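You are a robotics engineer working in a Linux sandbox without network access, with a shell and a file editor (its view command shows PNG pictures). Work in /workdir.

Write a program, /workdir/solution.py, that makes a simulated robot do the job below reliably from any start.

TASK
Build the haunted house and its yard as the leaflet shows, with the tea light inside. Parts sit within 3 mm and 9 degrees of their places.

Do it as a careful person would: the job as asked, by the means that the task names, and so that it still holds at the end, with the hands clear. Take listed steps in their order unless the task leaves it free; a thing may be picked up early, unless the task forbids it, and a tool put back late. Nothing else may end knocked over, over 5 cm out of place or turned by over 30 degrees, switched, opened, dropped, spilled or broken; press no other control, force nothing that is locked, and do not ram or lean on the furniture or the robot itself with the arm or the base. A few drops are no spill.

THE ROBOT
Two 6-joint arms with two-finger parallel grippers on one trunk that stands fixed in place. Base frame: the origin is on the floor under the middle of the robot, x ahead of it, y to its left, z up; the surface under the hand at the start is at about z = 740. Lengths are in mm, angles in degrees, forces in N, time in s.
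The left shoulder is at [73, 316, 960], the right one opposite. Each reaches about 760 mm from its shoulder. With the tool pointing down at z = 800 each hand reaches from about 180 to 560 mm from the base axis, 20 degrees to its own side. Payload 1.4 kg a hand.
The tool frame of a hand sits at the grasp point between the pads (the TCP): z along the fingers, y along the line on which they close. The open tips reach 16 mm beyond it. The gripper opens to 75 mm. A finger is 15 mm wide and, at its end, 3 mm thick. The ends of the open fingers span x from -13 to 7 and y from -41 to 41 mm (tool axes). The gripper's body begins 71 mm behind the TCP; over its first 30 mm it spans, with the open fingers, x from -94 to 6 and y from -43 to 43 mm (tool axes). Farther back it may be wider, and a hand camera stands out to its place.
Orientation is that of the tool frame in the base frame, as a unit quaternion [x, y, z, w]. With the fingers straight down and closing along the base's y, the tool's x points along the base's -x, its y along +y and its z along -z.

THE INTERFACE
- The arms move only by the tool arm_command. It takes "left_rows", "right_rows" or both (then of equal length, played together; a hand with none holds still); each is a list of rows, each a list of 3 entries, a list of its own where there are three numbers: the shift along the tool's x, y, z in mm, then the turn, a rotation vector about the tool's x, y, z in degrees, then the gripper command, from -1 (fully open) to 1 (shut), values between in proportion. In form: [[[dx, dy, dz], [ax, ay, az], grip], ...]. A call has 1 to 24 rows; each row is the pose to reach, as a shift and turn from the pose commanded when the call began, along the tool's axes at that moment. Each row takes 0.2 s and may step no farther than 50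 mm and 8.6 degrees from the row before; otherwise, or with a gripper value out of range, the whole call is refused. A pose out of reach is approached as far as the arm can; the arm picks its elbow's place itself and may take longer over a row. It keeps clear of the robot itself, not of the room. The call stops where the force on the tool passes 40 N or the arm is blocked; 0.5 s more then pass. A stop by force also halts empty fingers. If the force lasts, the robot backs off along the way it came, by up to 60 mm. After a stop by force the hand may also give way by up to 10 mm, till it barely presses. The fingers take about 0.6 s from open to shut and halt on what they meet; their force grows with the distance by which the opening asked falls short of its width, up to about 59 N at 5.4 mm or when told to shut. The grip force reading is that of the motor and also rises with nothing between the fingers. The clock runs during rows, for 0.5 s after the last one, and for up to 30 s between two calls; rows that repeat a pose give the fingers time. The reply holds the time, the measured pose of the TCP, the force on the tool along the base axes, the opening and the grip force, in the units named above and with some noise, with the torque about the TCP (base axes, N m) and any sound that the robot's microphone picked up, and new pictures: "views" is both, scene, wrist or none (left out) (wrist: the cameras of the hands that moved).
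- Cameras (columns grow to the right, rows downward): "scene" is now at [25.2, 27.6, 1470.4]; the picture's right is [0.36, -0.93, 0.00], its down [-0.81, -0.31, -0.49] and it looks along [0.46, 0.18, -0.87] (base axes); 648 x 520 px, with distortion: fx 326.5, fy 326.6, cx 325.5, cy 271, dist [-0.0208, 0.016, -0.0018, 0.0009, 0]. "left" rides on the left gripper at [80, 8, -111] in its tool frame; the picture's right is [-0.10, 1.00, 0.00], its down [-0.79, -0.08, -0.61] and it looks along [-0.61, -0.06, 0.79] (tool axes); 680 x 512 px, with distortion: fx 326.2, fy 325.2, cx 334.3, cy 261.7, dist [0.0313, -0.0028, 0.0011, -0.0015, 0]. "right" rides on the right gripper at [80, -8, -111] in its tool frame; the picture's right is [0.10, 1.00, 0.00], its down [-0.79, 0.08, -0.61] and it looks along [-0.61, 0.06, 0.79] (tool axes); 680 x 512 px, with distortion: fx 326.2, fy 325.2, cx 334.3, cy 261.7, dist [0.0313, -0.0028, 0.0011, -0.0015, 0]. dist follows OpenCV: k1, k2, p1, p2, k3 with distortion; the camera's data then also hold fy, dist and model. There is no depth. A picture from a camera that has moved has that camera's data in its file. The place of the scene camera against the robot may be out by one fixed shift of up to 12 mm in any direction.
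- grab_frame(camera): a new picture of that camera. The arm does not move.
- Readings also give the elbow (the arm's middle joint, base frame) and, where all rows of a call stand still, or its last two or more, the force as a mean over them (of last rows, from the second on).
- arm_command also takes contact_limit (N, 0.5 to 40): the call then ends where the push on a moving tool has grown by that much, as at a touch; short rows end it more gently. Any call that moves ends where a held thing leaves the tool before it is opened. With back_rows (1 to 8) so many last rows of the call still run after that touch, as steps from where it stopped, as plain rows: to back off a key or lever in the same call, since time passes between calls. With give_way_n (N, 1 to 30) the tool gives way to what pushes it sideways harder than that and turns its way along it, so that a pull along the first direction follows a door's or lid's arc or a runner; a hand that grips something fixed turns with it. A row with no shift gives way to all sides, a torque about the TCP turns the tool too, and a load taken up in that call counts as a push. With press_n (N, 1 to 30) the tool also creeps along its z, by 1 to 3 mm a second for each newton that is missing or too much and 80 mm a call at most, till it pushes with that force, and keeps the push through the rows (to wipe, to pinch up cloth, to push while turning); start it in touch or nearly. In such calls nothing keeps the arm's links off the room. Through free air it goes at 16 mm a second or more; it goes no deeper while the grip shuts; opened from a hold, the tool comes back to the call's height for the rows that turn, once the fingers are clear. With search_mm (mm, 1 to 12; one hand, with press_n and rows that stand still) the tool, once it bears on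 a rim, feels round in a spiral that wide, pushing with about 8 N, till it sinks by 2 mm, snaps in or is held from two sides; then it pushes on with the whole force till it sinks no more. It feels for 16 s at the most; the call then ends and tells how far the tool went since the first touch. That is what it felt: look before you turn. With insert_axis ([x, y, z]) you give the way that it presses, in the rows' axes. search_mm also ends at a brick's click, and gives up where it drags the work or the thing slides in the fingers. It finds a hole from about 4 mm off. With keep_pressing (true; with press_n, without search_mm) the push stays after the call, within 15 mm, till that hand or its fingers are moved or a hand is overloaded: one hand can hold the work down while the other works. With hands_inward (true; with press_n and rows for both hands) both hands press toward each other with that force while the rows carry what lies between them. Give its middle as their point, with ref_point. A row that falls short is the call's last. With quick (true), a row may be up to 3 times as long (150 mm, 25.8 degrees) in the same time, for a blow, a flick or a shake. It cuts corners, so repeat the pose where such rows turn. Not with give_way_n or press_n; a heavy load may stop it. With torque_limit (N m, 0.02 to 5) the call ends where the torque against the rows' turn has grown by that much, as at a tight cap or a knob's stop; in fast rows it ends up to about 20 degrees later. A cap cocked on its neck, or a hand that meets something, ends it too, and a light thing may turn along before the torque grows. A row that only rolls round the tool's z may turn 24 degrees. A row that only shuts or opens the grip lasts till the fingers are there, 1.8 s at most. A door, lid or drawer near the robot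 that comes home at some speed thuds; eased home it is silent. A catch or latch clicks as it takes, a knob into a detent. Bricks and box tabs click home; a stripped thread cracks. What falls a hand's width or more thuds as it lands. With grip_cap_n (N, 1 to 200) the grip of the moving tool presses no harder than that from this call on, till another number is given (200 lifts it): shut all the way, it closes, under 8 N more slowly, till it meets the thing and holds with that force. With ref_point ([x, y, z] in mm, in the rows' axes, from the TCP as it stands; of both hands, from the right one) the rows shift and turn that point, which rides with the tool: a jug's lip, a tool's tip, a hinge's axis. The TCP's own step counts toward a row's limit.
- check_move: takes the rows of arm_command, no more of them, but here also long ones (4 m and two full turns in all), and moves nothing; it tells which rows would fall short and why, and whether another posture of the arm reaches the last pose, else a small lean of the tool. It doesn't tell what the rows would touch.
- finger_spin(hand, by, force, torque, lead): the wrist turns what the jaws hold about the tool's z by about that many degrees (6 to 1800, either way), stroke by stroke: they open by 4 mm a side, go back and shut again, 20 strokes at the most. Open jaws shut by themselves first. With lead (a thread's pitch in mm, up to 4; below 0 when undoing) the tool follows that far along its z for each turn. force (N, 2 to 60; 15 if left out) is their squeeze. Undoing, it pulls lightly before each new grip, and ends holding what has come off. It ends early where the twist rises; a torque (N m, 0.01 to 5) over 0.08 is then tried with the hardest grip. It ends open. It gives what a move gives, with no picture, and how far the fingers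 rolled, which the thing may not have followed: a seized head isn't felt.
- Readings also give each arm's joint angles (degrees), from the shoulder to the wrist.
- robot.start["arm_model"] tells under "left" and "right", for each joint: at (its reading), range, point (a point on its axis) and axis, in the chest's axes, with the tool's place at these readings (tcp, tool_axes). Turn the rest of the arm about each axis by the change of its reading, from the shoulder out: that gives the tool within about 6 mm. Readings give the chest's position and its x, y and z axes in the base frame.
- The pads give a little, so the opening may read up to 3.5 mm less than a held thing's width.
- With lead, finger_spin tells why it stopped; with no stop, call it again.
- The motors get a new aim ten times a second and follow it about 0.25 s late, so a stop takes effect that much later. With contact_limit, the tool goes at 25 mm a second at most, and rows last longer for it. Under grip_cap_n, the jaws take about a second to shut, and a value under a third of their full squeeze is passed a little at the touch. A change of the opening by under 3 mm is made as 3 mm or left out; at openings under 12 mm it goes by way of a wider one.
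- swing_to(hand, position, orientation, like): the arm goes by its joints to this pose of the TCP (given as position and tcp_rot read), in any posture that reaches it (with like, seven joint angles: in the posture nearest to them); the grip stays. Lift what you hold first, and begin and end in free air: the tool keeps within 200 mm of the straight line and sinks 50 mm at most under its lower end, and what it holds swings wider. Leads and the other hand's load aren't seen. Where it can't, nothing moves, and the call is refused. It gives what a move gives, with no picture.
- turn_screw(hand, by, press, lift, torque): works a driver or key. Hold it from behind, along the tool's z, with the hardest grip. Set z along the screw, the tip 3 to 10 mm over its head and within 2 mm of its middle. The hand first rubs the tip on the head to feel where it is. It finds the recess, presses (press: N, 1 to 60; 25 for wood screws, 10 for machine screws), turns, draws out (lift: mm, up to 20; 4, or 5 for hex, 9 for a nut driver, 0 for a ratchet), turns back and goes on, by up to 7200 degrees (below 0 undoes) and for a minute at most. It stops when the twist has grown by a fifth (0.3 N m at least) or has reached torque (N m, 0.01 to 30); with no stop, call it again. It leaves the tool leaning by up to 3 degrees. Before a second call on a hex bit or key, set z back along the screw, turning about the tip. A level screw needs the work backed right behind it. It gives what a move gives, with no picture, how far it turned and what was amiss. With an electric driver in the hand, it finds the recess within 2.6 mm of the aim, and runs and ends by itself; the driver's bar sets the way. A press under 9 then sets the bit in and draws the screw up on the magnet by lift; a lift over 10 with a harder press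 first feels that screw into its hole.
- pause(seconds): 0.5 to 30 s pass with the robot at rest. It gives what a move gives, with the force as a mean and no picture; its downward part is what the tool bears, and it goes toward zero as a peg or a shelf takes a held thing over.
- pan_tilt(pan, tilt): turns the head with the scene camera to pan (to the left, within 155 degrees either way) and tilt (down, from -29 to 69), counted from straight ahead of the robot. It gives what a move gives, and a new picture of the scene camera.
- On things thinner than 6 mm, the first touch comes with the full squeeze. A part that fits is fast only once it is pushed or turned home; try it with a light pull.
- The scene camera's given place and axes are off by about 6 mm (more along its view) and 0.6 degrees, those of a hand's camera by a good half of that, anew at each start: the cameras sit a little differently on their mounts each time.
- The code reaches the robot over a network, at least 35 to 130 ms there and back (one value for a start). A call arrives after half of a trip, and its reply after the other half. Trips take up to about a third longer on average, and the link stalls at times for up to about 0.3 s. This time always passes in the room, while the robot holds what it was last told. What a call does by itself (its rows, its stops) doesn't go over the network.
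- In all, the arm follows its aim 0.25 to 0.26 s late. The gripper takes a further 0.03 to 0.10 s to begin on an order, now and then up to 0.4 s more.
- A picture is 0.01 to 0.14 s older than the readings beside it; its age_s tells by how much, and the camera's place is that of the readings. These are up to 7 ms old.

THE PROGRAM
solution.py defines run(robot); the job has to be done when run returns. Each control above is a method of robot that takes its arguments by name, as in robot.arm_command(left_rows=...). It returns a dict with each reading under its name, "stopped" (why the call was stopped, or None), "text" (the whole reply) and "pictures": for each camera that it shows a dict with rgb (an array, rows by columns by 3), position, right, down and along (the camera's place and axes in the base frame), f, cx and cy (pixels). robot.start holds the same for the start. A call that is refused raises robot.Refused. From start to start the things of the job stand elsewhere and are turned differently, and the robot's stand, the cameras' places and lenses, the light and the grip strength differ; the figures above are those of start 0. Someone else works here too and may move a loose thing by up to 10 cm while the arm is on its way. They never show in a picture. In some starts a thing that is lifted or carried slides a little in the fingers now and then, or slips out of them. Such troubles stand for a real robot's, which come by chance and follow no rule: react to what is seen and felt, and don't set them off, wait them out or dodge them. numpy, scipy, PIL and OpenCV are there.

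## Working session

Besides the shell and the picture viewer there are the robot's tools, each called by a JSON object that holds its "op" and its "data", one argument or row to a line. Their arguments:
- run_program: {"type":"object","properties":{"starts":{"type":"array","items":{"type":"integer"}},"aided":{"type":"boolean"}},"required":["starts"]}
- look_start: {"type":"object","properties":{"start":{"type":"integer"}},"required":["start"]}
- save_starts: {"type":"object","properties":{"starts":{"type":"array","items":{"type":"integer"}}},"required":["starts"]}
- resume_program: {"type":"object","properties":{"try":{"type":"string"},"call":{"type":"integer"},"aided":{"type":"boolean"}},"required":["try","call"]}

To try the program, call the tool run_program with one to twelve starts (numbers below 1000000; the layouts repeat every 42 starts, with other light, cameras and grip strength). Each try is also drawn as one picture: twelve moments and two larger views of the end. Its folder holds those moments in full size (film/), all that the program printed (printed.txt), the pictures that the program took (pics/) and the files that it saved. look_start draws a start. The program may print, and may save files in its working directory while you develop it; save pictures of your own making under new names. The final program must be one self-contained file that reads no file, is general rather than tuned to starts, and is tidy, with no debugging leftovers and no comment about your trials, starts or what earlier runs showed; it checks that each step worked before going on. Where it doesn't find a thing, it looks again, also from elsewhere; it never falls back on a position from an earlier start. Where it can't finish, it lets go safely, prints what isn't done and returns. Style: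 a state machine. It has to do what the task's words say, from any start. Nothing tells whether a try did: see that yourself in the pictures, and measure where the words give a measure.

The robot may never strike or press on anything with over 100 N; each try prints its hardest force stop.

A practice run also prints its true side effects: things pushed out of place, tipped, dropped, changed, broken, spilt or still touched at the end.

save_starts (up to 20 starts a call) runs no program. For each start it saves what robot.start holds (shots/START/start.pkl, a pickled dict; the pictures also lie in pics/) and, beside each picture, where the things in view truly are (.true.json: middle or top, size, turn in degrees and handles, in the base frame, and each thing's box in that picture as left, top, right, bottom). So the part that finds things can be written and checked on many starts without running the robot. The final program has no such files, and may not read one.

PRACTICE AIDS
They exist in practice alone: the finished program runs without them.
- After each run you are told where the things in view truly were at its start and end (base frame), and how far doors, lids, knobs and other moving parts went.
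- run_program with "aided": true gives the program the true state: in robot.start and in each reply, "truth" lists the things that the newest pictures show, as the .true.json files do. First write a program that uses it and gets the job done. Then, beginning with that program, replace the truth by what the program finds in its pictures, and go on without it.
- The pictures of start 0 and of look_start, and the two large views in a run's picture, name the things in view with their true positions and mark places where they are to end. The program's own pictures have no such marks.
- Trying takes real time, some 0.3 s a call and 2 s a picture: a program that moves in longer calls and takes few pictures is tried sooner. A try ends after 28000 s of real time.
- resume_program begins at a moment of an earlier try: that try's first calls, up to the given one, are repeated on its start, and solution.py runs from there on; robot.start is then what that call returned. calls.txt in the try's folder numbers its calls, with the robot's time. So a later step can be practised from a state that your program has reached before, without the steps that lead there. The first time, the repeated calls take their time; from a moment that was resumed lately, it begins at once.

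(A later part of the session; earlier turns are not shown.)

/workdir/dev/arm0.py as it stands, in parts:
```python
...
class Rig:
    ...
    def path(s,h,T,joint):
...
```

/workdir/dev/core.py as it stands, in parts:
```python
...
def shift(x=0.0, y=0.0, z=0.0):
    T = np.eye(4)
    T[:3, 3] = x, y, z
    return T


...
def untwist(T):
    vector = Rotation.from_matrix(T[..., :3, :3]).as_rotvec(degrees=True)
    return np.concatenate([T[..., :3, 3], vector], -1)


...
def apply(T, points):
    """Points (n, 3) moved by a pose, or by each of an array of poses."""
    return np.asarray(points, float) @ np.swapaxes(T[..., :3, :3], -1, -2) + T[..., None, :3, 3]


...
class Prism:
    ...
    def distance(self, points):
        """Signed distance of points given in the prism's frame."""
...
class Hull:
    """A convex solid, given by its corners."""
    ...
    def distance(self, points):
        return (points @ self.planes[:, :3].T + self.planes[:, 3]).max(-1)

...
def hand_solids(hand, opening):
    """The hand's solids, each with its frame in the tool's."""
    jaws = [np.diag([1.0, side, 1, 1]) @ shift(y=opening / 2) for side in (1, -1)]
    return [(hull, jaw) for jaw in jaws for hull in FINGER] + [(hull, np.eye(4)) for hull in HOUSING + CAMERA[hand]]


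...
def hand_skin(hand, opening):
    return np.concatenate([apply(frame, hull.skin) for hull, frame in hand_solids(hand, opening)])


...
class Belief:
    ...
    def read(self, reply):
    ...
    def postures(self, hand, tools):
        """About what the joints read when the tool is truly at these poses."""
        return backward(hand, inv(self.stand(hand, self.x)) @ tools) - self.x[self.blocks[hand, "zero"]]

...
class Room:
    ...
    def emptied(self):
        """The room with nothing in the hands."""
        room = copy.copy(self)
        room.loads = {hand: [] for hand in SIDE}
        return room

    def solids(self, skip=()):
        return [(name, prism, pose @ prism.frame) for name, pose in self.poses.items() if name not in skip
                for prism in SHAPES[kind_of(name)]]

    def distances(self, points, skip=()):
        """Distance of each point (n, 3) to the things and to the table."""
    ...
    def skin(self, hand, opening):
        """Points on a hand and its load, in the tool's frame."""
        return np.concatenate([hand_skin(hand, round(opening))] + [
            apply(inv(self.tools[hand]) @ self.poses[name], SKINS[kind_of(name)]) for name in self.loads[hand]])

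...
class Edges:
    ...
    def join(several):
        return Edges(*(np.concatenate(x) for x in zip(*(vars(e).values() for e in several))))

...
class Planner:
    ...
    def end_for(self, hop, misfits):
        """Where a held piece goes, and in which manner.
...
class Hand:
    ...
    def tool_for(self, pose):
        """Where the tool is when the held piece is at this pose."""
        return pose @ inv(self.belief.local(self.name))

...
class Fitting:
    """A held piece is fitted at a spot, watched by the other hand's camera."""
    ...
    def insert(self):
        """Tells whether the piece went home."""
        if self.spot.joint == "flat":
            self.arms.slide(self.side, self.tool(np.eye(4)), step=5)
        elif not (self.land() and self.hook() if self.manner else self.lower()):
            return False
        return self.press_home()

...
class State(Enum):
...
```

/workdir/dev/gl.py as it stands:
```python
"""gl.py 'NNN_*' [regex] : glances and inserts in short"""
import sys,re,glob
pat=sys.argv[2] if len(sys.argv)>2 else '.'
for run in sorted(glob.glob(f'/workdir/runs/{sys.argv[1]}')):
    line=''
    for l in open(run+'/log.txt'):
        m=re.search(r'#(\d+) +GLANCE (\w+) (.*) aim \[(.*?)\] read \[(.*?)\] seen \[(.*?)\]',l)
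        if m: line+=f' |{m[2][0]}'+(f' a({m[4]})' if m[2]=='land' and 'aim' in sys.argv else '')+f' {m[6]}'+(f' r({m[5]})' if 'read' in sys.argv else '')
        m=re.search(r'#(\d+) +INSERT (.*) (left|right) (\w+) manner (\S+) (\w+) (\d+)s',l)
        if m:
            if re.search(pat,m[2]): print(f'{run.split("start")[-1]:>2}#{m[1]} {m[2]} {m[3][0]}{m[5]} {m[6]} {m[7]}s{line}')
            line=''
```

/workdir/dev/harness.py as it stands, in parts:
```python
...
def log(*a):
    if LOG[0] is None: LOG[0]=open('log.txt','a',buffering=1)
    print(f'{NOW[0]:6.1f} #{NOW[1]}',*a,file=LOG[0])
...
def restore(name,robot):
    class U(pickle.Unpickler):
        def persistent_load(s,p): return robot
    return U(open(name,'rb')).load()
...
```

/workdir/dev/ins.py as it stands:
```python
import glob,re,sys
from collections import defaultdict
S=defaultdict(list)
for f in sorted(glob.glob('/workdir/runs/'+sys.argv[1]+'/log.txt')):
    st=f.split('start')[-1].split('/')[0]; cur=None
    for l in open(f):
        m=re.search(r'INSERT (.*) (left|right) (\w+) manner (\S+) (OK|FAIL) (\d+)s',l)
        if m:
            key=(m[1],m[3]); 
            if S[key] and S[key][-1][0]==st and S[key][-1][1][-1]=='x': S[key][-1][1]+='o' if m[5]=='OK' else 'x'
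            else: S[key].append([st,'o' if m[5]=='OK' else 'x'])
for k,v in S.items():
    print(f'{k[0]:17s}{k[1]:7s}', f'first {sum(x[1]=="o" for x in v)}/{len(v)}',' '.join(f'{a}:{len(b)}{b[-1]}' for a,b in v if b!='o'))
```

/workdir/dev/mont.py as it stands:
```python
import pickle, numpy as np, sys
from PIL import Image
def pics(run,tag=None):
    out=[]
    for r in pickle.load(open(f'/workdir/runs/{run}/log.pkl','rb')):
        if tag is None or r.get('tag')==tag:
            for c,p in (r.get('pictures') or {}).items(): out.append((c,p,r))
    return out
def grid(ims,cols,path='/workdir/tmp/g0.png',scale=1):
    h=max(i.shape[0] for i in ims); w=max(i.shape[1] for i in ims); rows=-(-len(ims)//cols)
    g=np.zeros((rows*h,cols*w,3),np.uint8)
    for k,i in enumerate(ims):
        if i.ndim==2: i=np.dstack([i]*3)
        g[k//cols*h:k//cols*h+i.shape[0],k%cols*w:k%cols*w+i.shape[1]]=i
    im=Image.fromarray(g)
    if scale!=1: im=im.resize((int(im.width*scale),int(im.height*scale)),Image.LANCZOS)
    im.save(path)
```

View /workdir/tmp/g0.png

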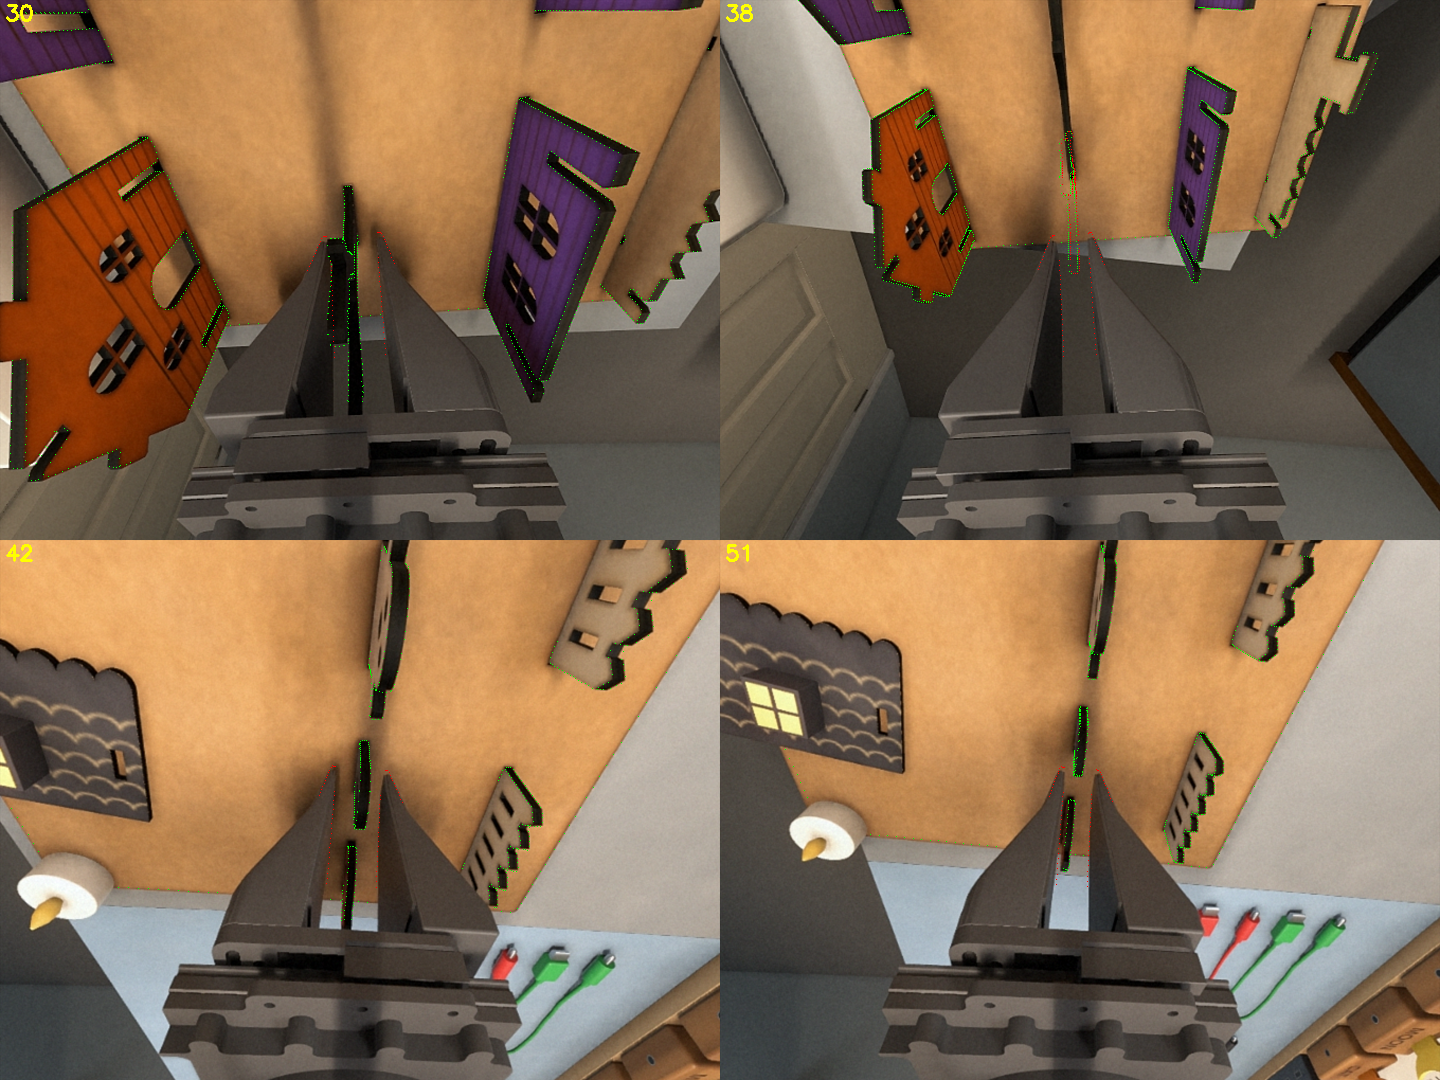

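```bash
cd /workdir/dev; python3 gl.py '022_start131' 'tree' read | cut -c1-260; python3 gl.py '022_start139' 'ghost' read aim| cut -c1-330; python3 gl.py '022_start164' 'fence' read| cut -c1-260; python3 ins.py '022_*'
```

```text
131#371 forked tree l1 FAIL 23s |l -1.7 -3.0 -0.0 r(-3.2 -2.3 -0.2) |l 0.2 -2.9 -0.2 r(-0.2 -2.2 -0.6) |p -0.2 -0.1 -5.0 r(-0.9 0.9 -5.5) |p -0.2 0.0 -4.9 r(-0.8 0.9 -5.2) |p -0.3 0.0 -4.7 r(-0.8 0.9 -5.1)
131#390 forked tree l1 FAIL 18s |l 0.6 -2.0 -0.2 r(0.2 -2.2 -0.2) |p -0.2 0.1 -4.8 r(-0.6 0.7 -4.7) |p -0.3 0.1 -4.7 r(-0.7 1.0 -4.8) |p -0.2 0.1 -4.6 r(-0.8 0.8 -4.9)
131#409 forked tree l1 FAIL 18s |l -0.1 -2.7 0.1 r(-0.6 -2.7 -0.1) |p -0.2 0.0 -4.6 r(-0.6 0.9 -4.7) |p -0.1 0.1 -4.8 r(-0.4 0.8 -4.8) |p -0.0 0.1 -4.7 r(-0.6 0.6 -4.5)
131#431 forked tree l1 FAIL 18s |l 0.4 -3.0 0.3 r(-0.1 -3.2 -0.3) |p -0.2 -0.0 -4.4 r(-0.7 0.7 -4.4) |p -0.2 0.1 -4.5 r(-0.4 0.9 -4.6) |p -0.1 0.1 -4.4 r(-0.5 0.9 -4.3)
131#450 forked tree l1 FAIL 19s |l -0.1 -2.5 0.0 r(-0.0 -2.1 -0.7) |p -0.2 -0.1 -4.4 r(-0.8 0.8 -4.7) |p -0.2 -0.0 -4.4 r(-0.9 0.9 -4.7) |p -0.3 -0.1 -4.5 r(-0.9 0.7 -4.6)
131#469 forked tree l1 FAIL 18s |l 0.8 -3.3 0.2 r(0.1 -2.6 -0.2) |p -0.2 -0.0 -4.4 r(-0.7 0.7 -4.5) |p -0.2 -0.0 -4.4 r(-0.4 0.6 -4.6) |p -0.1 -0.0 -4.3 r(-0.7 1.0 -4.4)
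131#491 forked tree l-1 OK 16s |l 3.1 -1.5 -0.4 r(2.6 -1.3 -0.5) |l -0.6 -1.7 -0.4 r(-1.0 -1.6 -0.7) |p -0.1 0.0 -7.3 r(-0.1 -0.5 -7.9)
131#519 forked tree l1 OK 14s |l 0.8 -4.0 -0.1 r(-0.2 -3.1 -0.2) |l -0.1 -1.9 -0.7 r(-1.0 -0.5 -0.7) |p 0.1 0.1 -7.3 r(-0.5 0.5 -7.3)
131#554 tall tree l0 FAIL 50s
131#584 tall tree l0 FAIL 60s
131#604 tall tree l0 OK 15s |p 0.4 -0.3 -57.4 r(0.4 -0.4 -57.2)
139#631 ghost r-1 OK 14s |l a(0.0 -2.2) 1.2 -1.3 -0.5 r(0.6 -1.8 -0.9) |p -0.6 0.3 -8.4 r(-1.1 0.2 -8.2)
139#658 ghost l-1 FAIL 16s |l a(0.0 -2.2) 1.0 -0.9 -0.5 r(1.3 -0.9 -0.6) |h 0.9 -1.1 -0.0 r(1.5 -0.4 -0.5) |h 1.4 -1.4 0.1 r(2.7 -1.0 -0.1)
139#674 ghost l-1 FAIL 15s |l a(0.0 -2.2) 0.9 -0.8 -0.7 r(0.8 -1.0 -0.6) |h 1.2 -0.8 -0.5 r(1.1 0.2 -0.4) |h 1.4 -1.8 0.2 r(1.4 -1.0 0.1)
139#690 ghost l-1 FAIL 15s |l a(0.0 -2.2) -0.4 -1.8 -0.5 r(0.6 -0.8 -0.6) |h -0.2 -2.0 0.1 r(0.9 -1.1 -0.5) |h 1.0 -3.9 0.2 r(1.7 -2.9 -0.1)
164#531 left fence r-1 OK 18s |l 3.5 -2.4 -0.1 r(3.0 -1.4 -0.6) |l 0.8 -1.7 -0.5 r(-0.3 0.3 -1.2) |p -0.3 0.2 -7.8 r(0.2 1.7 -8.3)
164#564 right fence r1 FAIL 27s |l 1.4 -3.3 1.3 r(0.9 -3.6 1.4) |l 0.8 -2.1 0.8 r(-0.0 -2.4 0.6) |h -0.3 -0.4 -3.3 r(-0.3 1.0 -2.6) |p -0.3 -0.2 -5.9 r(0.3 0.8 -5.4) |p -0.2 -0.3 -5.9 r(0.8 0.9 -5.4) |p -0.3 -0.2 -6.0 r(1.4 1.2 -5.6)
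164#580 right fence r1 OK 10s |l 1.1 -3.8 0.3 r(0.8 -4.2 0.4) |p 0.2 -0.0 -7.2 r(0.3 0.8 -6.8)
tea light        recess  first 12/12 
left wall        slot    first 12/12 
right wall       slot    first 12/12 
window gable     lap     first 12/12 
door gable       lap     first 12/12 
ridge            lap     first 12/12 
left roof board  pegs    first 5/10 136:2o 137:6o 139:4o 151:5o 164:2o
right roof board pegs    first 6/11 136:6o 137:2o 139:4o 140:3o 150:15o
bat              lap     first 12/12 
forked tree      slot    first 13/17 131:7o 140:6x 153:3o 159:24x
tall tree        lap     first 9/10 131:3o
left gravestone  slot    first 8/10 136:3o 151:2o
right gravestone slot    first 9/9 
pumpkin          slot    first 12/12 
ghost            slot    first 6/10 126:6x 139:3x 151:3o 153:2o
tea light        flat    first 1/1 
window gable     slot    first 1/1 
left roof board  flat    first 4/4 
left fence       slot    first 4/5 136:2o
right roof board flat    first 5/5 
right fence      slot    first 1/2 164:2o
```

```bash
cd /workdir/dev; ./lg 022_start131 335 372 -m -F -l| cut -c1-175 | tail -32; ./lg 022_start131 470 492 -m -F -l| cut -c1-175 | tail -12; python3 show.py 022_start131 370:forked 371:forked 490:forked 491:forked
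```

```text
619#339 PICK forked tree cpu 164
624#340 l travel<gox14 lag [-0.4 3.3 -3.0] w 21.4 F [-5.0 -1.4 -0.1]
624#341 l fingers: NO sh 0.37 am 32 su 0 d [0.0 0.0 -0.0 -0.0 -0.0 0.0]
627#342 l slide<take_holdx9 lag [-3.0 1.7 -2.2] w 21.4 F [-3.7 -2.6 0.4]
628#344 l slide<settlex2 lag [-0.3 2.6 5.4] w 21.4 F [-0.3 -0.1 -0.9]
629#345 l slide<settlex2 lag [-1.6 1.3 2.7] w 21.4 F [2.1 0.3 -1.2]
630#346 l jaws<take_holdx2 lag [-1.4 1.4 2.8] w 3.4 F [2.8 0.5 -0.4]
632#347 l slide<draw_outx5 lag [0.9 0.6 5.4] w 3.8 F [-0.3 0.8 -1.7]
632#347 drawn forked tree True shortfall 1.5
632#347 CARRY forked tree cpu 165
636#348 r travel<parkx18 lag [-1.1 1.0 1.3] w 33.1 F [0.5 1.1 -2.9]
642#349 l travel<gox22 lag [-2.5 -0.9 -3.7] w 3.4 F [-0.3 -0.3 1.4]
642#349 FIT forked tree cpu 167
647#350 r travel<post_watcherx14 lag [-6.8 1.4 -2.9] w 33.1 F [-0.3 1.3 -2.7]
649#353 l slide<hoverx2 lag [-2.9 -0.4 -2.7] w 3.4 F [2.6 -2.9 0.4] state [-0.5 -2.8 11.0 -16.1 -0.1 0.1] edge [-0.5 -2.8 2.7]
650#354 l slide<landx4 lag [-2.7 0.4 -6.2] w 3.4 F [0.9 -0.8 2.9] state [-1.1 -2.5 8.1 -16.1 0.0 0.1] edge [-1.1 -2.6 -0.2]
650#356 l forked tree: NO sh 0.49 am 50 su 2 d [0.1 -0.2 0.1 -0.4 0.1 0.0]
650#356 GLANCE land forked tree aim [0.0 -2.2] read [-3.2 -2.3 -0.2] seen [-1.7 -3.0 -0.0] state [-1.7 -2.9 8.2 -15.8 -0.3 0.2]
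653#357 l slide<hoverx2 lag [-1.7 -1.9 3.5] w 3.4 F [1.3 -0.6 -0.2] state [-0.7 -4.4 10.3 -16.5 -0.3 0.4] edge [-0.7 -4.5 2.1]
654#358 l slide<settlex2 lag [-1.3 -1.0 2.4] w 3.4 F [1.9 -1.6 -0.3] state [-1.1 -1.7 11.1 -15.9 -0.1 0.1] edge [-1.1 -1.7 2.9]
655#359 l slide<landx4 lag [-1.7 0.5 -5.9] w 3.4 F [-0.2 0.9 2.5] state [-0.3 -2.0 7.7 -16.2 -0.1 0.2] edge [-0.3 -2.1 -0.5]
655#361 l forked tree: NO sh 0.50 am 50 su 2 d [0.1 -0.2 -0.1 -0.3 0.1 0.0]
655#361 GLANCE land forked tree aim [-0.0 -1.7] read [-0.2 -2.2 -0.6] seen [0.2 -2.9 -0.2] state [0.3 -2.8 8.1 -15.9 -0.4 0.6]
659#362 l follow<hookx13 lag [-1.6 -1.6 -4.4] w 3.4 F [5.1 -4.3 2.6] state [-0.5 1.4 3.5 -3.6 0.5 -0.4] edge [-0.5 1.4 -4.3]
661#363 l follow<press_homex4 lag [-2.6 4.1 -7.5] w 3.4 F [-5.8 0.2 5.4] state [-1.1 0.7 2.2 -1.0 0.9 -0.9] edge [-1.1 0.7 -5.5]
661#365 GLANCE press_home forked tree aim [-0.0 -1.7] read [-0.9 0.9 -5.5] seen [-0.2 -0.1 -5.0] state [-0.2 -0.1 2.8 -1.8 1.2 -0.7]
665#366 l follow<wigglex13 lag [-2.4 4.0 -7.8] w 3.4 F [-3.6 0.2 3.1] state [-1.0 0.9 2.5 -0.7 0.9 -0.7] edge [-0.9 0.9 -5.2]
665#368 GLANCE press_home forked tree aim [-0.0 -1.7] read [-0.8 0.9 -5.2] seen [-0.2 0.0 -4.9] state [-0.2 0.0 2.9 -1.4 1.2 -0.7]
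670#369 l follow<wigglex13 lag [-2.4 4.0 -7.8] w 3.4 F [-3.7 1.1 3.9] state [-1.0 1.0 2.6 -0.6 1.0 -0.8] edge [-1.0 1.0 -5.2]
670#371 GLANCE press_home forked tree aim [-0.0 -1.7] read [-0.8 0.9 -5.1] seen [-0.3 0.0 -4.7] state [-0.4 0.0 3.0 -1.4 1.2 -0.8]
670#371 INSERT forked tree left slot manner 1 FAIL 23s
672#372 l slide<back_outx2 lag [-1.0 1.9 -2.4] w 3.4 F [-1.0 0.2 1.4] state [-0.4 1.2 4.0 -0.3 0.2 -0.3] edge [-0.4 1.2 -3.7]
814#480 GLANCE land forked tree aim [0.0 -2.2] read [2.6 -1.3 -0.5] seen [3.1 -1.5 -0.4] state [3.1 1.4 7.9 16.7 -1.0 -0.2]
816#481 l slide<hoverx2 lag [2.3 -0.8 2.8] w 3.4 F [0.1 -0.2 -1.7] state [-0.7 1.0 11.2 15.8 -0.4 0.1] edge [-0.7 -1.1 3.0]
817#482 l slide<settlex2 lag [-0.9 -0.8 0.4] w 3.4 F [2.0 0.6 -1.5] state [-2.6 2.0 12.6 16.1 -0.1 0.4] edge [-2.6 -2.1 4.4]
818#483 l slide<settlex2 lag [-0.9 -0.5 0.0] w 3.4 F [1.3 -0.9 -0.6] state [-2.6 1.8 12.7 16.0 0.0 0.2] edge [-2.6 -1.8 4.5]
819#484 l slide<settlex2 lag [-1.7 -1.1 -1.1] w 3.4 F [0.1 0.2 0.4] state [-2.3 1.5 12.3 15.9 0.2 -0.1] edge [-2.3 -1.6 4.0]
821#485 l slide<landx4 lag [-1.9 -1.0 -4.8] w 3.4 F [1.2 1.0 4.4] state [-1.1 1.4 7.6 15.9 -0.2 0.5] edge [-1.1 -1.5 -0.6]
821#487 GLANCE land forked tree aim [-1.3 -2.3] read [-1.0 -1.6 -0.7] seen [-0.6 -1.7 -0.4] state [-0.6 1.6 7.9 16.7 -0.3 -0.1]
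825#488 l follow<hookx13 lag [-4.2 4.5 -3.2] w 3.4 F [-1.5 0.1 0.1] state [-0.9 -0.3 3.3 3.4 0.3 -0.2] edge [-0.9 0.3 -4.5]
827#489 l follow<press_homex4 lag [-2.4 1.4 -3.2] w 3.4 F [-2.6 1.0 2.3] state [-0.2 0.5 -0.1 0.7 0.1 -0.2] edge [-0.2 -0.5 -7.8]
827#491 GLANCE press_home forked tree aim [-1.3 -2.3] read [-0.1 -0.5 -7.9] seen [-0.1 0.0 -7.3] state [-0.0 -0.0 0.4 0.1 0.3 -0.2]
827#491 INSERT forked tree left slot manner -1 OK 16s
829#492 l relax<let_gox2 lag [-0.1 0.3 -0.1] w 3.4 F [-2.0 1.4 0.1] state [-0.1 0.9 -0.2 0.7 -0.0 -0.2] edge [-0.1 -0.9 -7.9]
```

View /workdir/tmp/g0.png

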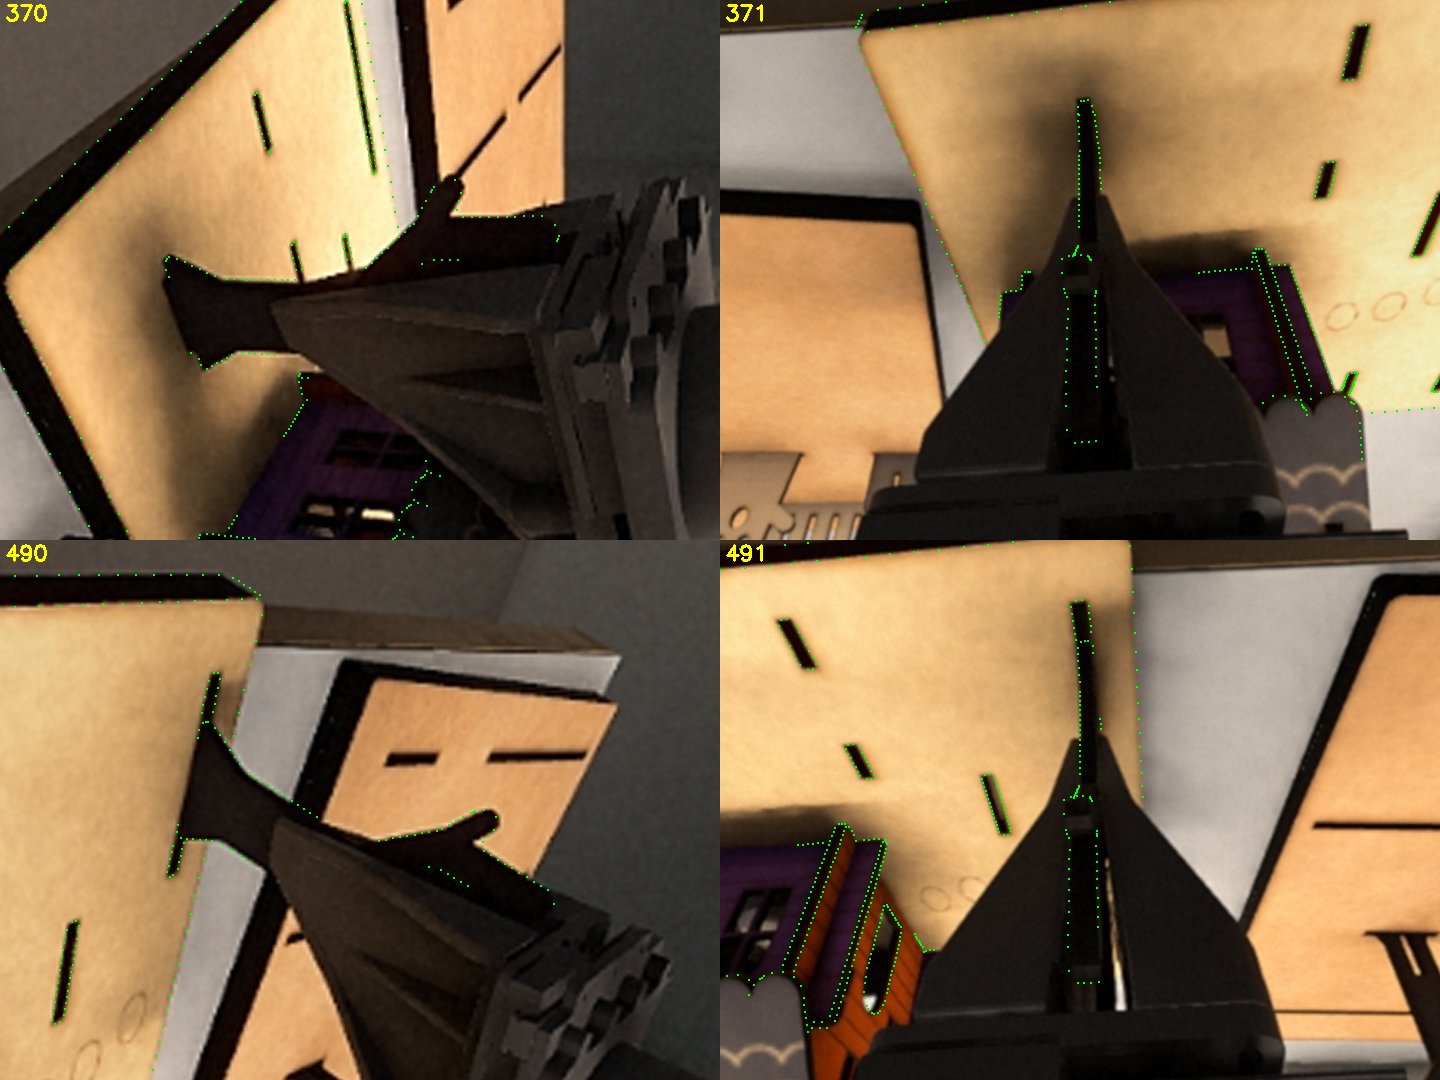

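```bash
cd /workdir/dev; cat fake.py | head -40; cat > /tmp/c1.py <<'E'
import sys; sys.path.insert(0,'/workdir/dev')
from harness import *
import glob
class R: pass
J,state,n=restore('/workdir/runs/022_start131/ck_0347.pkl',R())
print(state,n,J.hop.index,J.hop.cost)
end,manner=J.planner.end_for(J.hop,[])
F=Fitting(J.hand,end.spot,end.pose,manner)
tool=F.tool(np.eye(4)); room=Room(J.belief).emptied()
hand='left'
for i,(hull,frame) in enumerate(hand_solids(hand,4)):
    P=apply(tool@frame,hull.skin)
    best=min((prism.distance(apply(inv(fr),P)).min(),name) for name,prism,fr in room.solids(['forked tree']))
    k=np.argmin(room.distances(P,['forked tree']))
    print(i,best,hull.skin[k].round(0))
balls=room.balls(hand,tool[None])[0]
print([(round(room.distances(b[None],['forked tree'])[0]),r) for b,r in zip(balls,ARM_RADII)][-5:])
print(untwist(J.hand.grasp.pose).round(0), J.belief.postures(hand,tool).round(0))
E
python3 /tmp/c1.py; python3 show.py 022_start131 370 369 2>/dev/null || python3 show.py 022_start131 370 351
```

```text
"""offline stand-in for the robot: kinematics only, eyes answer from the truth"""
import os; os.environ['OMP_NUM_THREADS']='1'; os.environ['OPENBLAS_NUM_THREADS']='1'
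from load import *
cv2.setNumThreads(1)
class Refused(Exception): pass
class Fake:
    Refused=Refused
    def __init__(s,k,seed=0):
        s.start=pickle.load(open(f'/workdir/shots/{k}/start.pkl','rb')); s.rng=np.random.default_rng(k+100*seed)
        W=s.W=Belief(); W.read(s.start); W.x=np.sqrt(np.diag(W.P))*np.clip(s.rng.normal(size=len(W.x)),-2,2)
        for h in SIDE: W.x[W.blocks[h,'wobble']]=0
        F,rel=pickle.load(open(f'/workdir/dev/lay/{k}.pkl','rb'))
        if k in (23,40): rel=pickle.load(open('/workdir/dev/lay/0.pkl','rb'))[1]
        for n in BOARDS: W.put(n,None,F[n],[0]*6)
        for n,sp in STOCK.items(): W.put(n,sp.board,sp.place,[0]*6)
        for n in LOOSE:
            T=F['right rack']@rel[n]; W.put(n,None,flat(*T[:2,3],752,heading(T)),[0]*6)
        s.cmd={h:W.arms[h].reading for h in SIDE}; s.t=0; s.calls=0; s.pics=0; s.held={h:None for h in SIDE}; s.job=None; s.hits={}; s.events=[]
    def reply(s):
        r={'stopped':None,'t':s.t}
        for h,a in s.W.arms.items():
            r|={h+'_position':a.reading[:3,3],h+'_tcp_rot':Rotation.from_matrix(a.reading[:3,:3]).as_quat(),h+'_joint angles':np.insert(a.joints,2,0),h+'_grip_width':a.opening,h+'_contact_force':[0,0,0]}
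        return r
    def place(s,h,T):
        q=backward(h,T)
        if slack(q)<-1.5: return False
        s.W.arms[h].reading,s.W.arms[h].joints=T,q; return True
    def arm_command(s,left_rows=None,right_rows=None,**o):
        h,rows=('left',left_rows) if left_rows else ('right',right_rows); W=s.W; c0=s.cmd[h]; a=W.arms[h]; last=c0; extra={}
        assert 1<=len(rows)<=24
        state=s.job.state.name; tools=[]
        for d,w,g in rows:
            T=c0@twist([*d,*w]); dd,aa=gap(last,T); assert dd<=50 and aa<=8.6 and -1<=g<=1,(dd,aa,g); last=T; s.cmd[h]=T
            qc=backward(h,T); q=np.clip(a.joints,qc-STICTION,qc+STICTION)
            if slack(qc)<-1.5 or not s.place(h,forward(h,q)): extra={'reach':'short'}; s.cmd[h]=a.reading; break
            n=s.held[h]; f=s.job.fitting
            if n and state=='FIT':
                seat=W.pose(f.spot.board)@f.pose; e=untwist(inv(seat)@W.pose(n))
                if e[2]<f.spot.stroke-.5:
                    e[2]=max(e[2],f.spot.stroke-1.5 if abs(e[3])>6 else 0); e[:2]=0
State.CARRY 347 17 0.04938271604938271
0 (np.float64(27.044657108264552), 'right roof board') [-22.   6.  -9.]
1 (np.float64(12.271932175622398), 'right roof board') [-58.  23. -52.]
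2 (np.float64(10.713268459339155), 'right roof board') [-78.  13. -62.]
3 (np.float64(26.921742778780025), 'right roof board') [-22.   6.  -9.]
4 (np.float64(12.759387763253109), 'right roof board') [-58.   0. -52.]
5 (np.float64(11.143250399729538), 'right roof board') [-79.   0. -63.]
6 (np.float64(11.023094630724744), 'right roof board') [-84.   9. -66.]
7 (np.float64(46.20087273708714), 'right roof board') [  -8.    0. -175.]
8 (np.float64(141.57580615590828), 'base') [ 111.   -4. -124.]
9 (np.float64(98.91063666050707), 'right roof board') [ -10.   -6. -140.]
[(30, np.float64(42.0)), (30, np.float64(48.0)), (30, np.float64(48.0)), (30, np.float64(44.0)), (30, np.float64(42.0))]
[  1.  -0.  53. 179.  -0. -16.] [ 40.  35. 102.  40.  95.  42.]
```

View /workdir/tmp/g0.png

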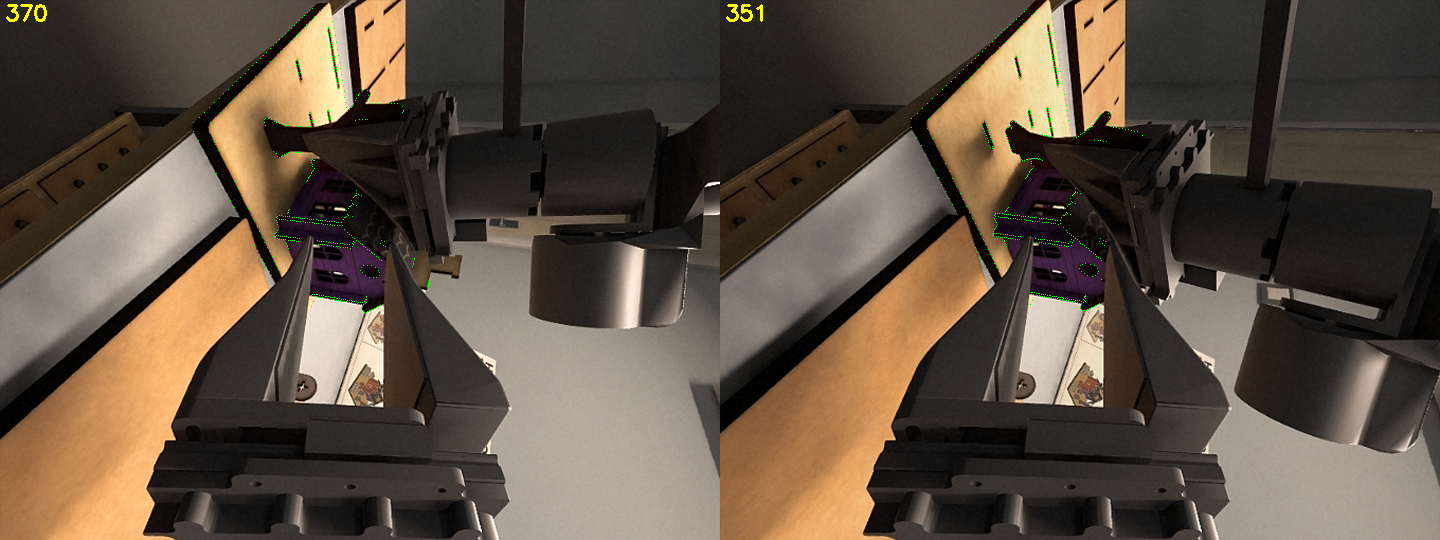

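```bash
cd /workdir/dev; cat > /tmp/c2.py <<'E'
import sys; sys.path.insert(0,'/workdir/dev')
from harness import *
import glob,re
class R: pass
H=Hull(FINGER_CUTS[0]+FINGER_CUTS[-1],4)
rows=[]
for run in sorted(glob.glob('/workdir/runs/022_*')):
    ins=[(int(m[1]),m[2],m[3]) for m in re.finditer(r'#(\d+) +INSERT (.*) (OK|FAIL)',open(run+'/log.txt').read())]
    for f in sorted(glob.glob(run+'/ck_*.pkl')):
        J,state,n=restore(f,R())
        if state is not State.CARRY or J.misfits: continue
        h=J.hand; end=J.hop.end
        room=Room(J.belief).emptied()
        out=[]
        for label,pose,spot in (('end',J.belief.pose(end.spot.board)@end.pose,end.spot),):
            tool=h.tool_for(pose); w=h.grasp.width
            jaws=[np.diag([1.0, side, 1, 1]) @ shift(y=w / 2) for side in (1, -1)]
            P=np.concatenate([apply(tool@j,H.skin[H.skin[:,2]<-5]) for j in jaws])
            Q=apply(tool,hand_skin(h.side,round(w)))
            d=room.distances(P,[h.name]); a=d.min(); b=room.distances(Q,[h.name]).min()
            res=''.join(r[2][0] for r in ins if r[0]>n and r[1].startswith(h.name))[:4]
            rows.append((round(a,1),round(b,1),run[-3:],n,h.name,res,np.concatenate([H.skin[H.skin[:,2]<-5]]*2)[d.argmin()].round(0)))
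for r in sorted(rows,key=lambda r:r[0])[:22]: print(*r)
E
python3 /tmp/c2.py
```

```text
0.0 7.2 126 119 window gable O [-37.   3. -15.]
0.9 10.7 131 347 forked tree FFFF [-65.  18. -43.]
1.2 8.4 137 180 door gable O [-34.   1. -13.]
1.2 11.1 150 651 forked tree O [-65.  18. -43.]
1.5 8.7 129 215 door gable O [-36.   8. -14.]
2.2 9.0 136 163 door gable O [-34.   1. -13.]
3.1 8.4 153 448 left gravestone O [-37.  12. -16.]
3.3 8.4 126 375 left gravestone O [-34.  11. -13.]
3.4 8.2 139 500 left gravestone O [-34.  11. -13.]
3.8 9.2 129 467 left gravestone O [-34.  11. -13.]
4.0 7.0 153 553 ghost FO [-78.  24. -56.]
4.5 7.5 131 619 left gravestone O [-32.  11. -12.]
5.4 12.1 131 201 ridge O [-34.   1. -13.]
5.7 8.0 136 471 left gravestone FFO [-34.  11. -13.]
6.3 -1.1 126 45 tea light O [-27.   1.  -6.]
7.7 14.4 136 128 window gable O [-36.   8. -14.]
8.0 16.0 129 183 window gable O [-39.   4. -18.]
8.2 7.0 129 409 forked tree O [-88.  11. -65.]
8.3 6.9 151 505 right gravestone O [-4. 10. -9.]
8.8 10.5 137 512 tall tree O [ 2.  9. -7.]
8.9 8.9 137 612 right gravestone O [ 2.  9. -7.]
9.1 10.6 136 443 tall tree O [ 2.  9. -7.]
```

```bash
cd /workdir/dev; ./lg 022_start131 530 604 -m -f | grep -v 'base: \|fingers' | cut -c1-135 | sed 's/slide<//' | head -75
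```

```text
891#530 l travel<gox23 w 3.4
891#530 FIT tall tree cpu 218
891#531 l forked tree: ok sh 0.84 am 95 su 1 d [0.1 0.3 0.1 0.2 -0.1 0.1]
891#531 l tall tree: ok sh 0.59 am 50 su 1 d [1.8 -0.3 -0.6 -0.2 -1.2 -0.0]
891#532 l forked tree: ok sh 0.83 am 95 su 2 d [0.0 0.2 0.1 0.1 -0.0 0.0]
891#532 l tall tree: ok sh 0.64 am 54 su 0 d [0.5 -0.1 -0.1 -0.1 -0.3 0.1]
908#533 l hoverx2 w 3.4 state [-0.5 -0.5 60.9 -0.1 0.1 0.3]
910#534 l lowerx3 w 3.4 state [0.0 -0.6 51.1 -0.2 0.1 0.0]
911#535 l lowerx3 w 3.4 state [-0.2 -1.0 42.2 -0.3 0.2 0.2]
912#536 l lowerx3 w 3.4 state [-0.6 -0.8 32.4 -0.3 0.2 -0.2]
913#537 l lowerx3 w 3.4 state [0.1 -0.7 29.7 -0.2 0.1 0.3]
914#538 l hoverx2 w 3.4 state [-0.6 -0.3 31.7 -0.1 0.1 -0.1]
914#539 l forked tree: ok sh 0.76 am 102 su 1 d [-0.2 0.1 0.1 -0.1 -0.1 0.1]
914#539 l tall tree: ok sh 0.52 am 41 su 2 d [-1.3 0.0 -0.6 0.0 0.9 -0.0]
917#540 l hoverx2 w 3.4 state [-0.4 -0.9 32.0 0.0 0.2 -0.2]
918#541 l settlex2 w 3.4 state [-1.0 -0.6 33.2 0.0 0.3 0.0]
919#542 l settlex2 w 3.4 state [-0.4 0.0 33.1 0.1 0.1 -0.2]
920#543 l lowerx3 w 3.4 state [-1.0 -0.3 23.9 -0.2 0.4 0.1]
921#544 l lowerx3 w 3.4 state [-1.4 -0.1 14.8 -0.1 0.3 -0.2]
922#545 l lowerx3 w 3.4 state [-1.0 -0.7 6.0 -0.0 0.2 0.3]
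924#546 l lowerx3 w 3.4 state [-0.9 -0.7 5.8 -0.2 0.2 0.0]
927#547 l follow<wigglex13 w 3.4 state [-0.5 -1.6 5.9 -0.3 0.1 0.5]
928#548 l lowerx3 w 3.4 state [-0.6 -1.1 5.9 -0.1 0.1 0.3]
931#549 l follow<wigglex13 w 3.4 state [-0.8 -1.1 6.2 -0.2 0.2 0.5]
932#550 l lowerx3 w 3.4 state [-0.4 -1.7 5.8 -0.2 0.1 0.1]
936#551 l follow<wigglex13 w 3.4 state [-0.5 -1.7 5.9 -0.3 0.1 0.7]
937#552 l lowerx3 w 3.4 state [-0.4 -0.7 5.7 -0.1 0.1 0.3]
940#553 l follow<wigglex13 w 3.4 state [-0.3 -1.6 5.7 -0.3 0.1 0.6]
941#554 l lowerx3 w 3.4 state [-0.1 -1.8 5.3 -0.3 0.1 0.3]
941#554 INSERT tall tree left lap manner 0 FAIL 50s
942#555 l back_outx2 w 3.4 state [-0.1 -0.8 6.2 -0.2 0.0 -0.1]
945#556 l draw_outx12 w 3.4 state [0.1 -0.7 68.3 -0.2 0.1 -0.3]
945#556 drawn tall tree True shortfall 1.0
946#557 l back_outx2 w 3.4 state [0.2 -0.4 70.5 -0.1 -0.0 0.1]
946#558 l forked tree: ok sh 0.82 am 91 su 2 d [-0.1 0.4 0.1 -0.1 0.0 0.1]
946#558 l tall tree: ok sh 0.63 am 54 su 7 d [-5.4 0.0 -1.5 -0.0 2.1 0.0]
946#559 l forked tree: ok sh 0.85 am 93 su 1 d [0.1 -0.1 0.0 -0.0 0.0 -0.1]
946#559 l tall tree: ok sh 0.63 am 56 su 1 d [-0.0 0.0 -0.3 -0.0 0.1 0.0]
972#560 l hoverx2 w 3.4 state [-0.5 0.8 61.6 0.4 0.3 0.0]
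973#561 l settlex2 w 3.4 state [-1.0 0.0 61.1 0.0 0.3 0.0]
974#562 l settlex2 w 3.4 state [0.6 1.1 61.5 0.2 -0.1 -0.0]
975#563 l settlex2 w 3.4 state [-0.5 -0.8 61.1 -0.1 0.0 0.1]
976#564 l lowerx3 w 3.4 state [-1.0 -0.5 50.8 -0.3 0.3 -0.1]
977#565 l lowerx3 w 3.4 state [1.0 0.5 43.7 0.1 -0.1 0.1]
979#566 l lowerx3 w 3.4 state [-0.6 0.0 34.4 -0.2 0.2 -0.2]
980#567 l lowerx3 w 3.4 state [-1.5 -0.2 33.9 0.0 0.4 0.4]
981#568 l hoverx2 w 3.4 state [-2.2 -0.2 36.9 -0.2 0.5 -0.0]
981#569 l forked tree: ok sh 0.70 am 93 su 0 d [0.2 -0.0 0.1 0.0 -0.0 -0.1]
981#569 l tall tree: NO sh 0.43 am 36 su 1 d [0.1 0.0 -0.3 -0.0 0.0 0.0]
984#570 l hoverx2 w 3.4 state [0.1 0.1 37.2 0.1 0.3 0.0]
985#571 l lowerx3 w 3.4 state [-0.9 -0.3 33.7 0.1 0.3 0.0]
986#572 l hoverx2 w 3.4 state [-1.6 -0.1 37.1 -0.0 0.4 0.0]
986#573 l forked tree: ok sh 0.68 am 90 su 6 d [-0.3 -0.9 -0.0 0.1 -0.0 -0.1]
986#573 l tall tree: NO sh 0.50 am 42 su 1 d [0.1 0.0 -0.3 -0.0 0.0 0.0]
988#574 l hoverx2 w 3.4 state [-0.8 -0.0 36.7 -0.1 0.3 -0.2]
989#575 l settlex2 w 3.4 state [-0.6 -0.2 37.0 -0.1 0.2 0.1]
990#576 l settlex2 w 3.4 state [-0.6 0.2 36.8 0.1 -0.0 -0.3]
991#577 l settlex2 w 3.4 state [-1.6 -0.9 36.0 -0.1 0.3 0.2]
992#578 l lowerx3 w 3.4 state [-1.8 0.1 33.4 -0.1 0.3 -0.0]
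996#579 l follow<wigglex13 w 3.4 state [-1.2 -1.3 33.8 -0.3 0.2 0.8]
997#580 l lowerx3 w 3.4 state [-2.2 -0.3 33.3 -0.1 0.3 0.5]
1000#581 l follow<wigglex13 w 3.4 state [-1.5 -0.3 33.7 -0.2 0.3 1.0]
1001#582 l lowerx3 w 3.4 state [-1.5 -0.6 33.4 0.0 0.3 0.2]
1005#583 l follow<wigglex13 w 3.4 state [-0.8 -1.8 33.7 -0.2 0.2 0.7]
1006#584 l lowerx3 w 3.4 state [-1.1 -0.8 33.4 0.1 0.1 -0.1]
1006#584 INSERT tall tree left lap manner 0 FAIL 60s
1007#585 l back_outx2 w 3.4 state [-1.1 -1.4 33.7 -0.3 0.5 0.1]
1009#586 l draw_outx7 w 3.4 state [-1.1 -1.1 67.9 -0.4 0.6 -0.1]
1009#586 drawn tall tree True shortfall 1.4
1010#587 l back_outx2 w 3.4 state [-0.2 -0.2 69.2 -0.3 0.2 0.3]
1024#589 r travel<post_watcherx39 w 33.1
1024#590 r forked tree: ok sh 0.65 am 73 su 0 d [0.2 -0.0 -0.1 -0.0 -0.0 -0.0]
1024#590 r tall tree: ok sh 0.79 am 121 su 9 d [5.4 -0.0 -3.7 0.0 -2.1 0.1]
1024#591 l forked tree: ok sh 0.85 am 99 su 1 d [0.3 0.3 0.1 0.0 0.0 0.0]
1024#591 l tall tree: ok sh 0.67 am 57 su 1 d [-0.1 0.0 -0.1 -0.0 -0.1 -0.0]
```

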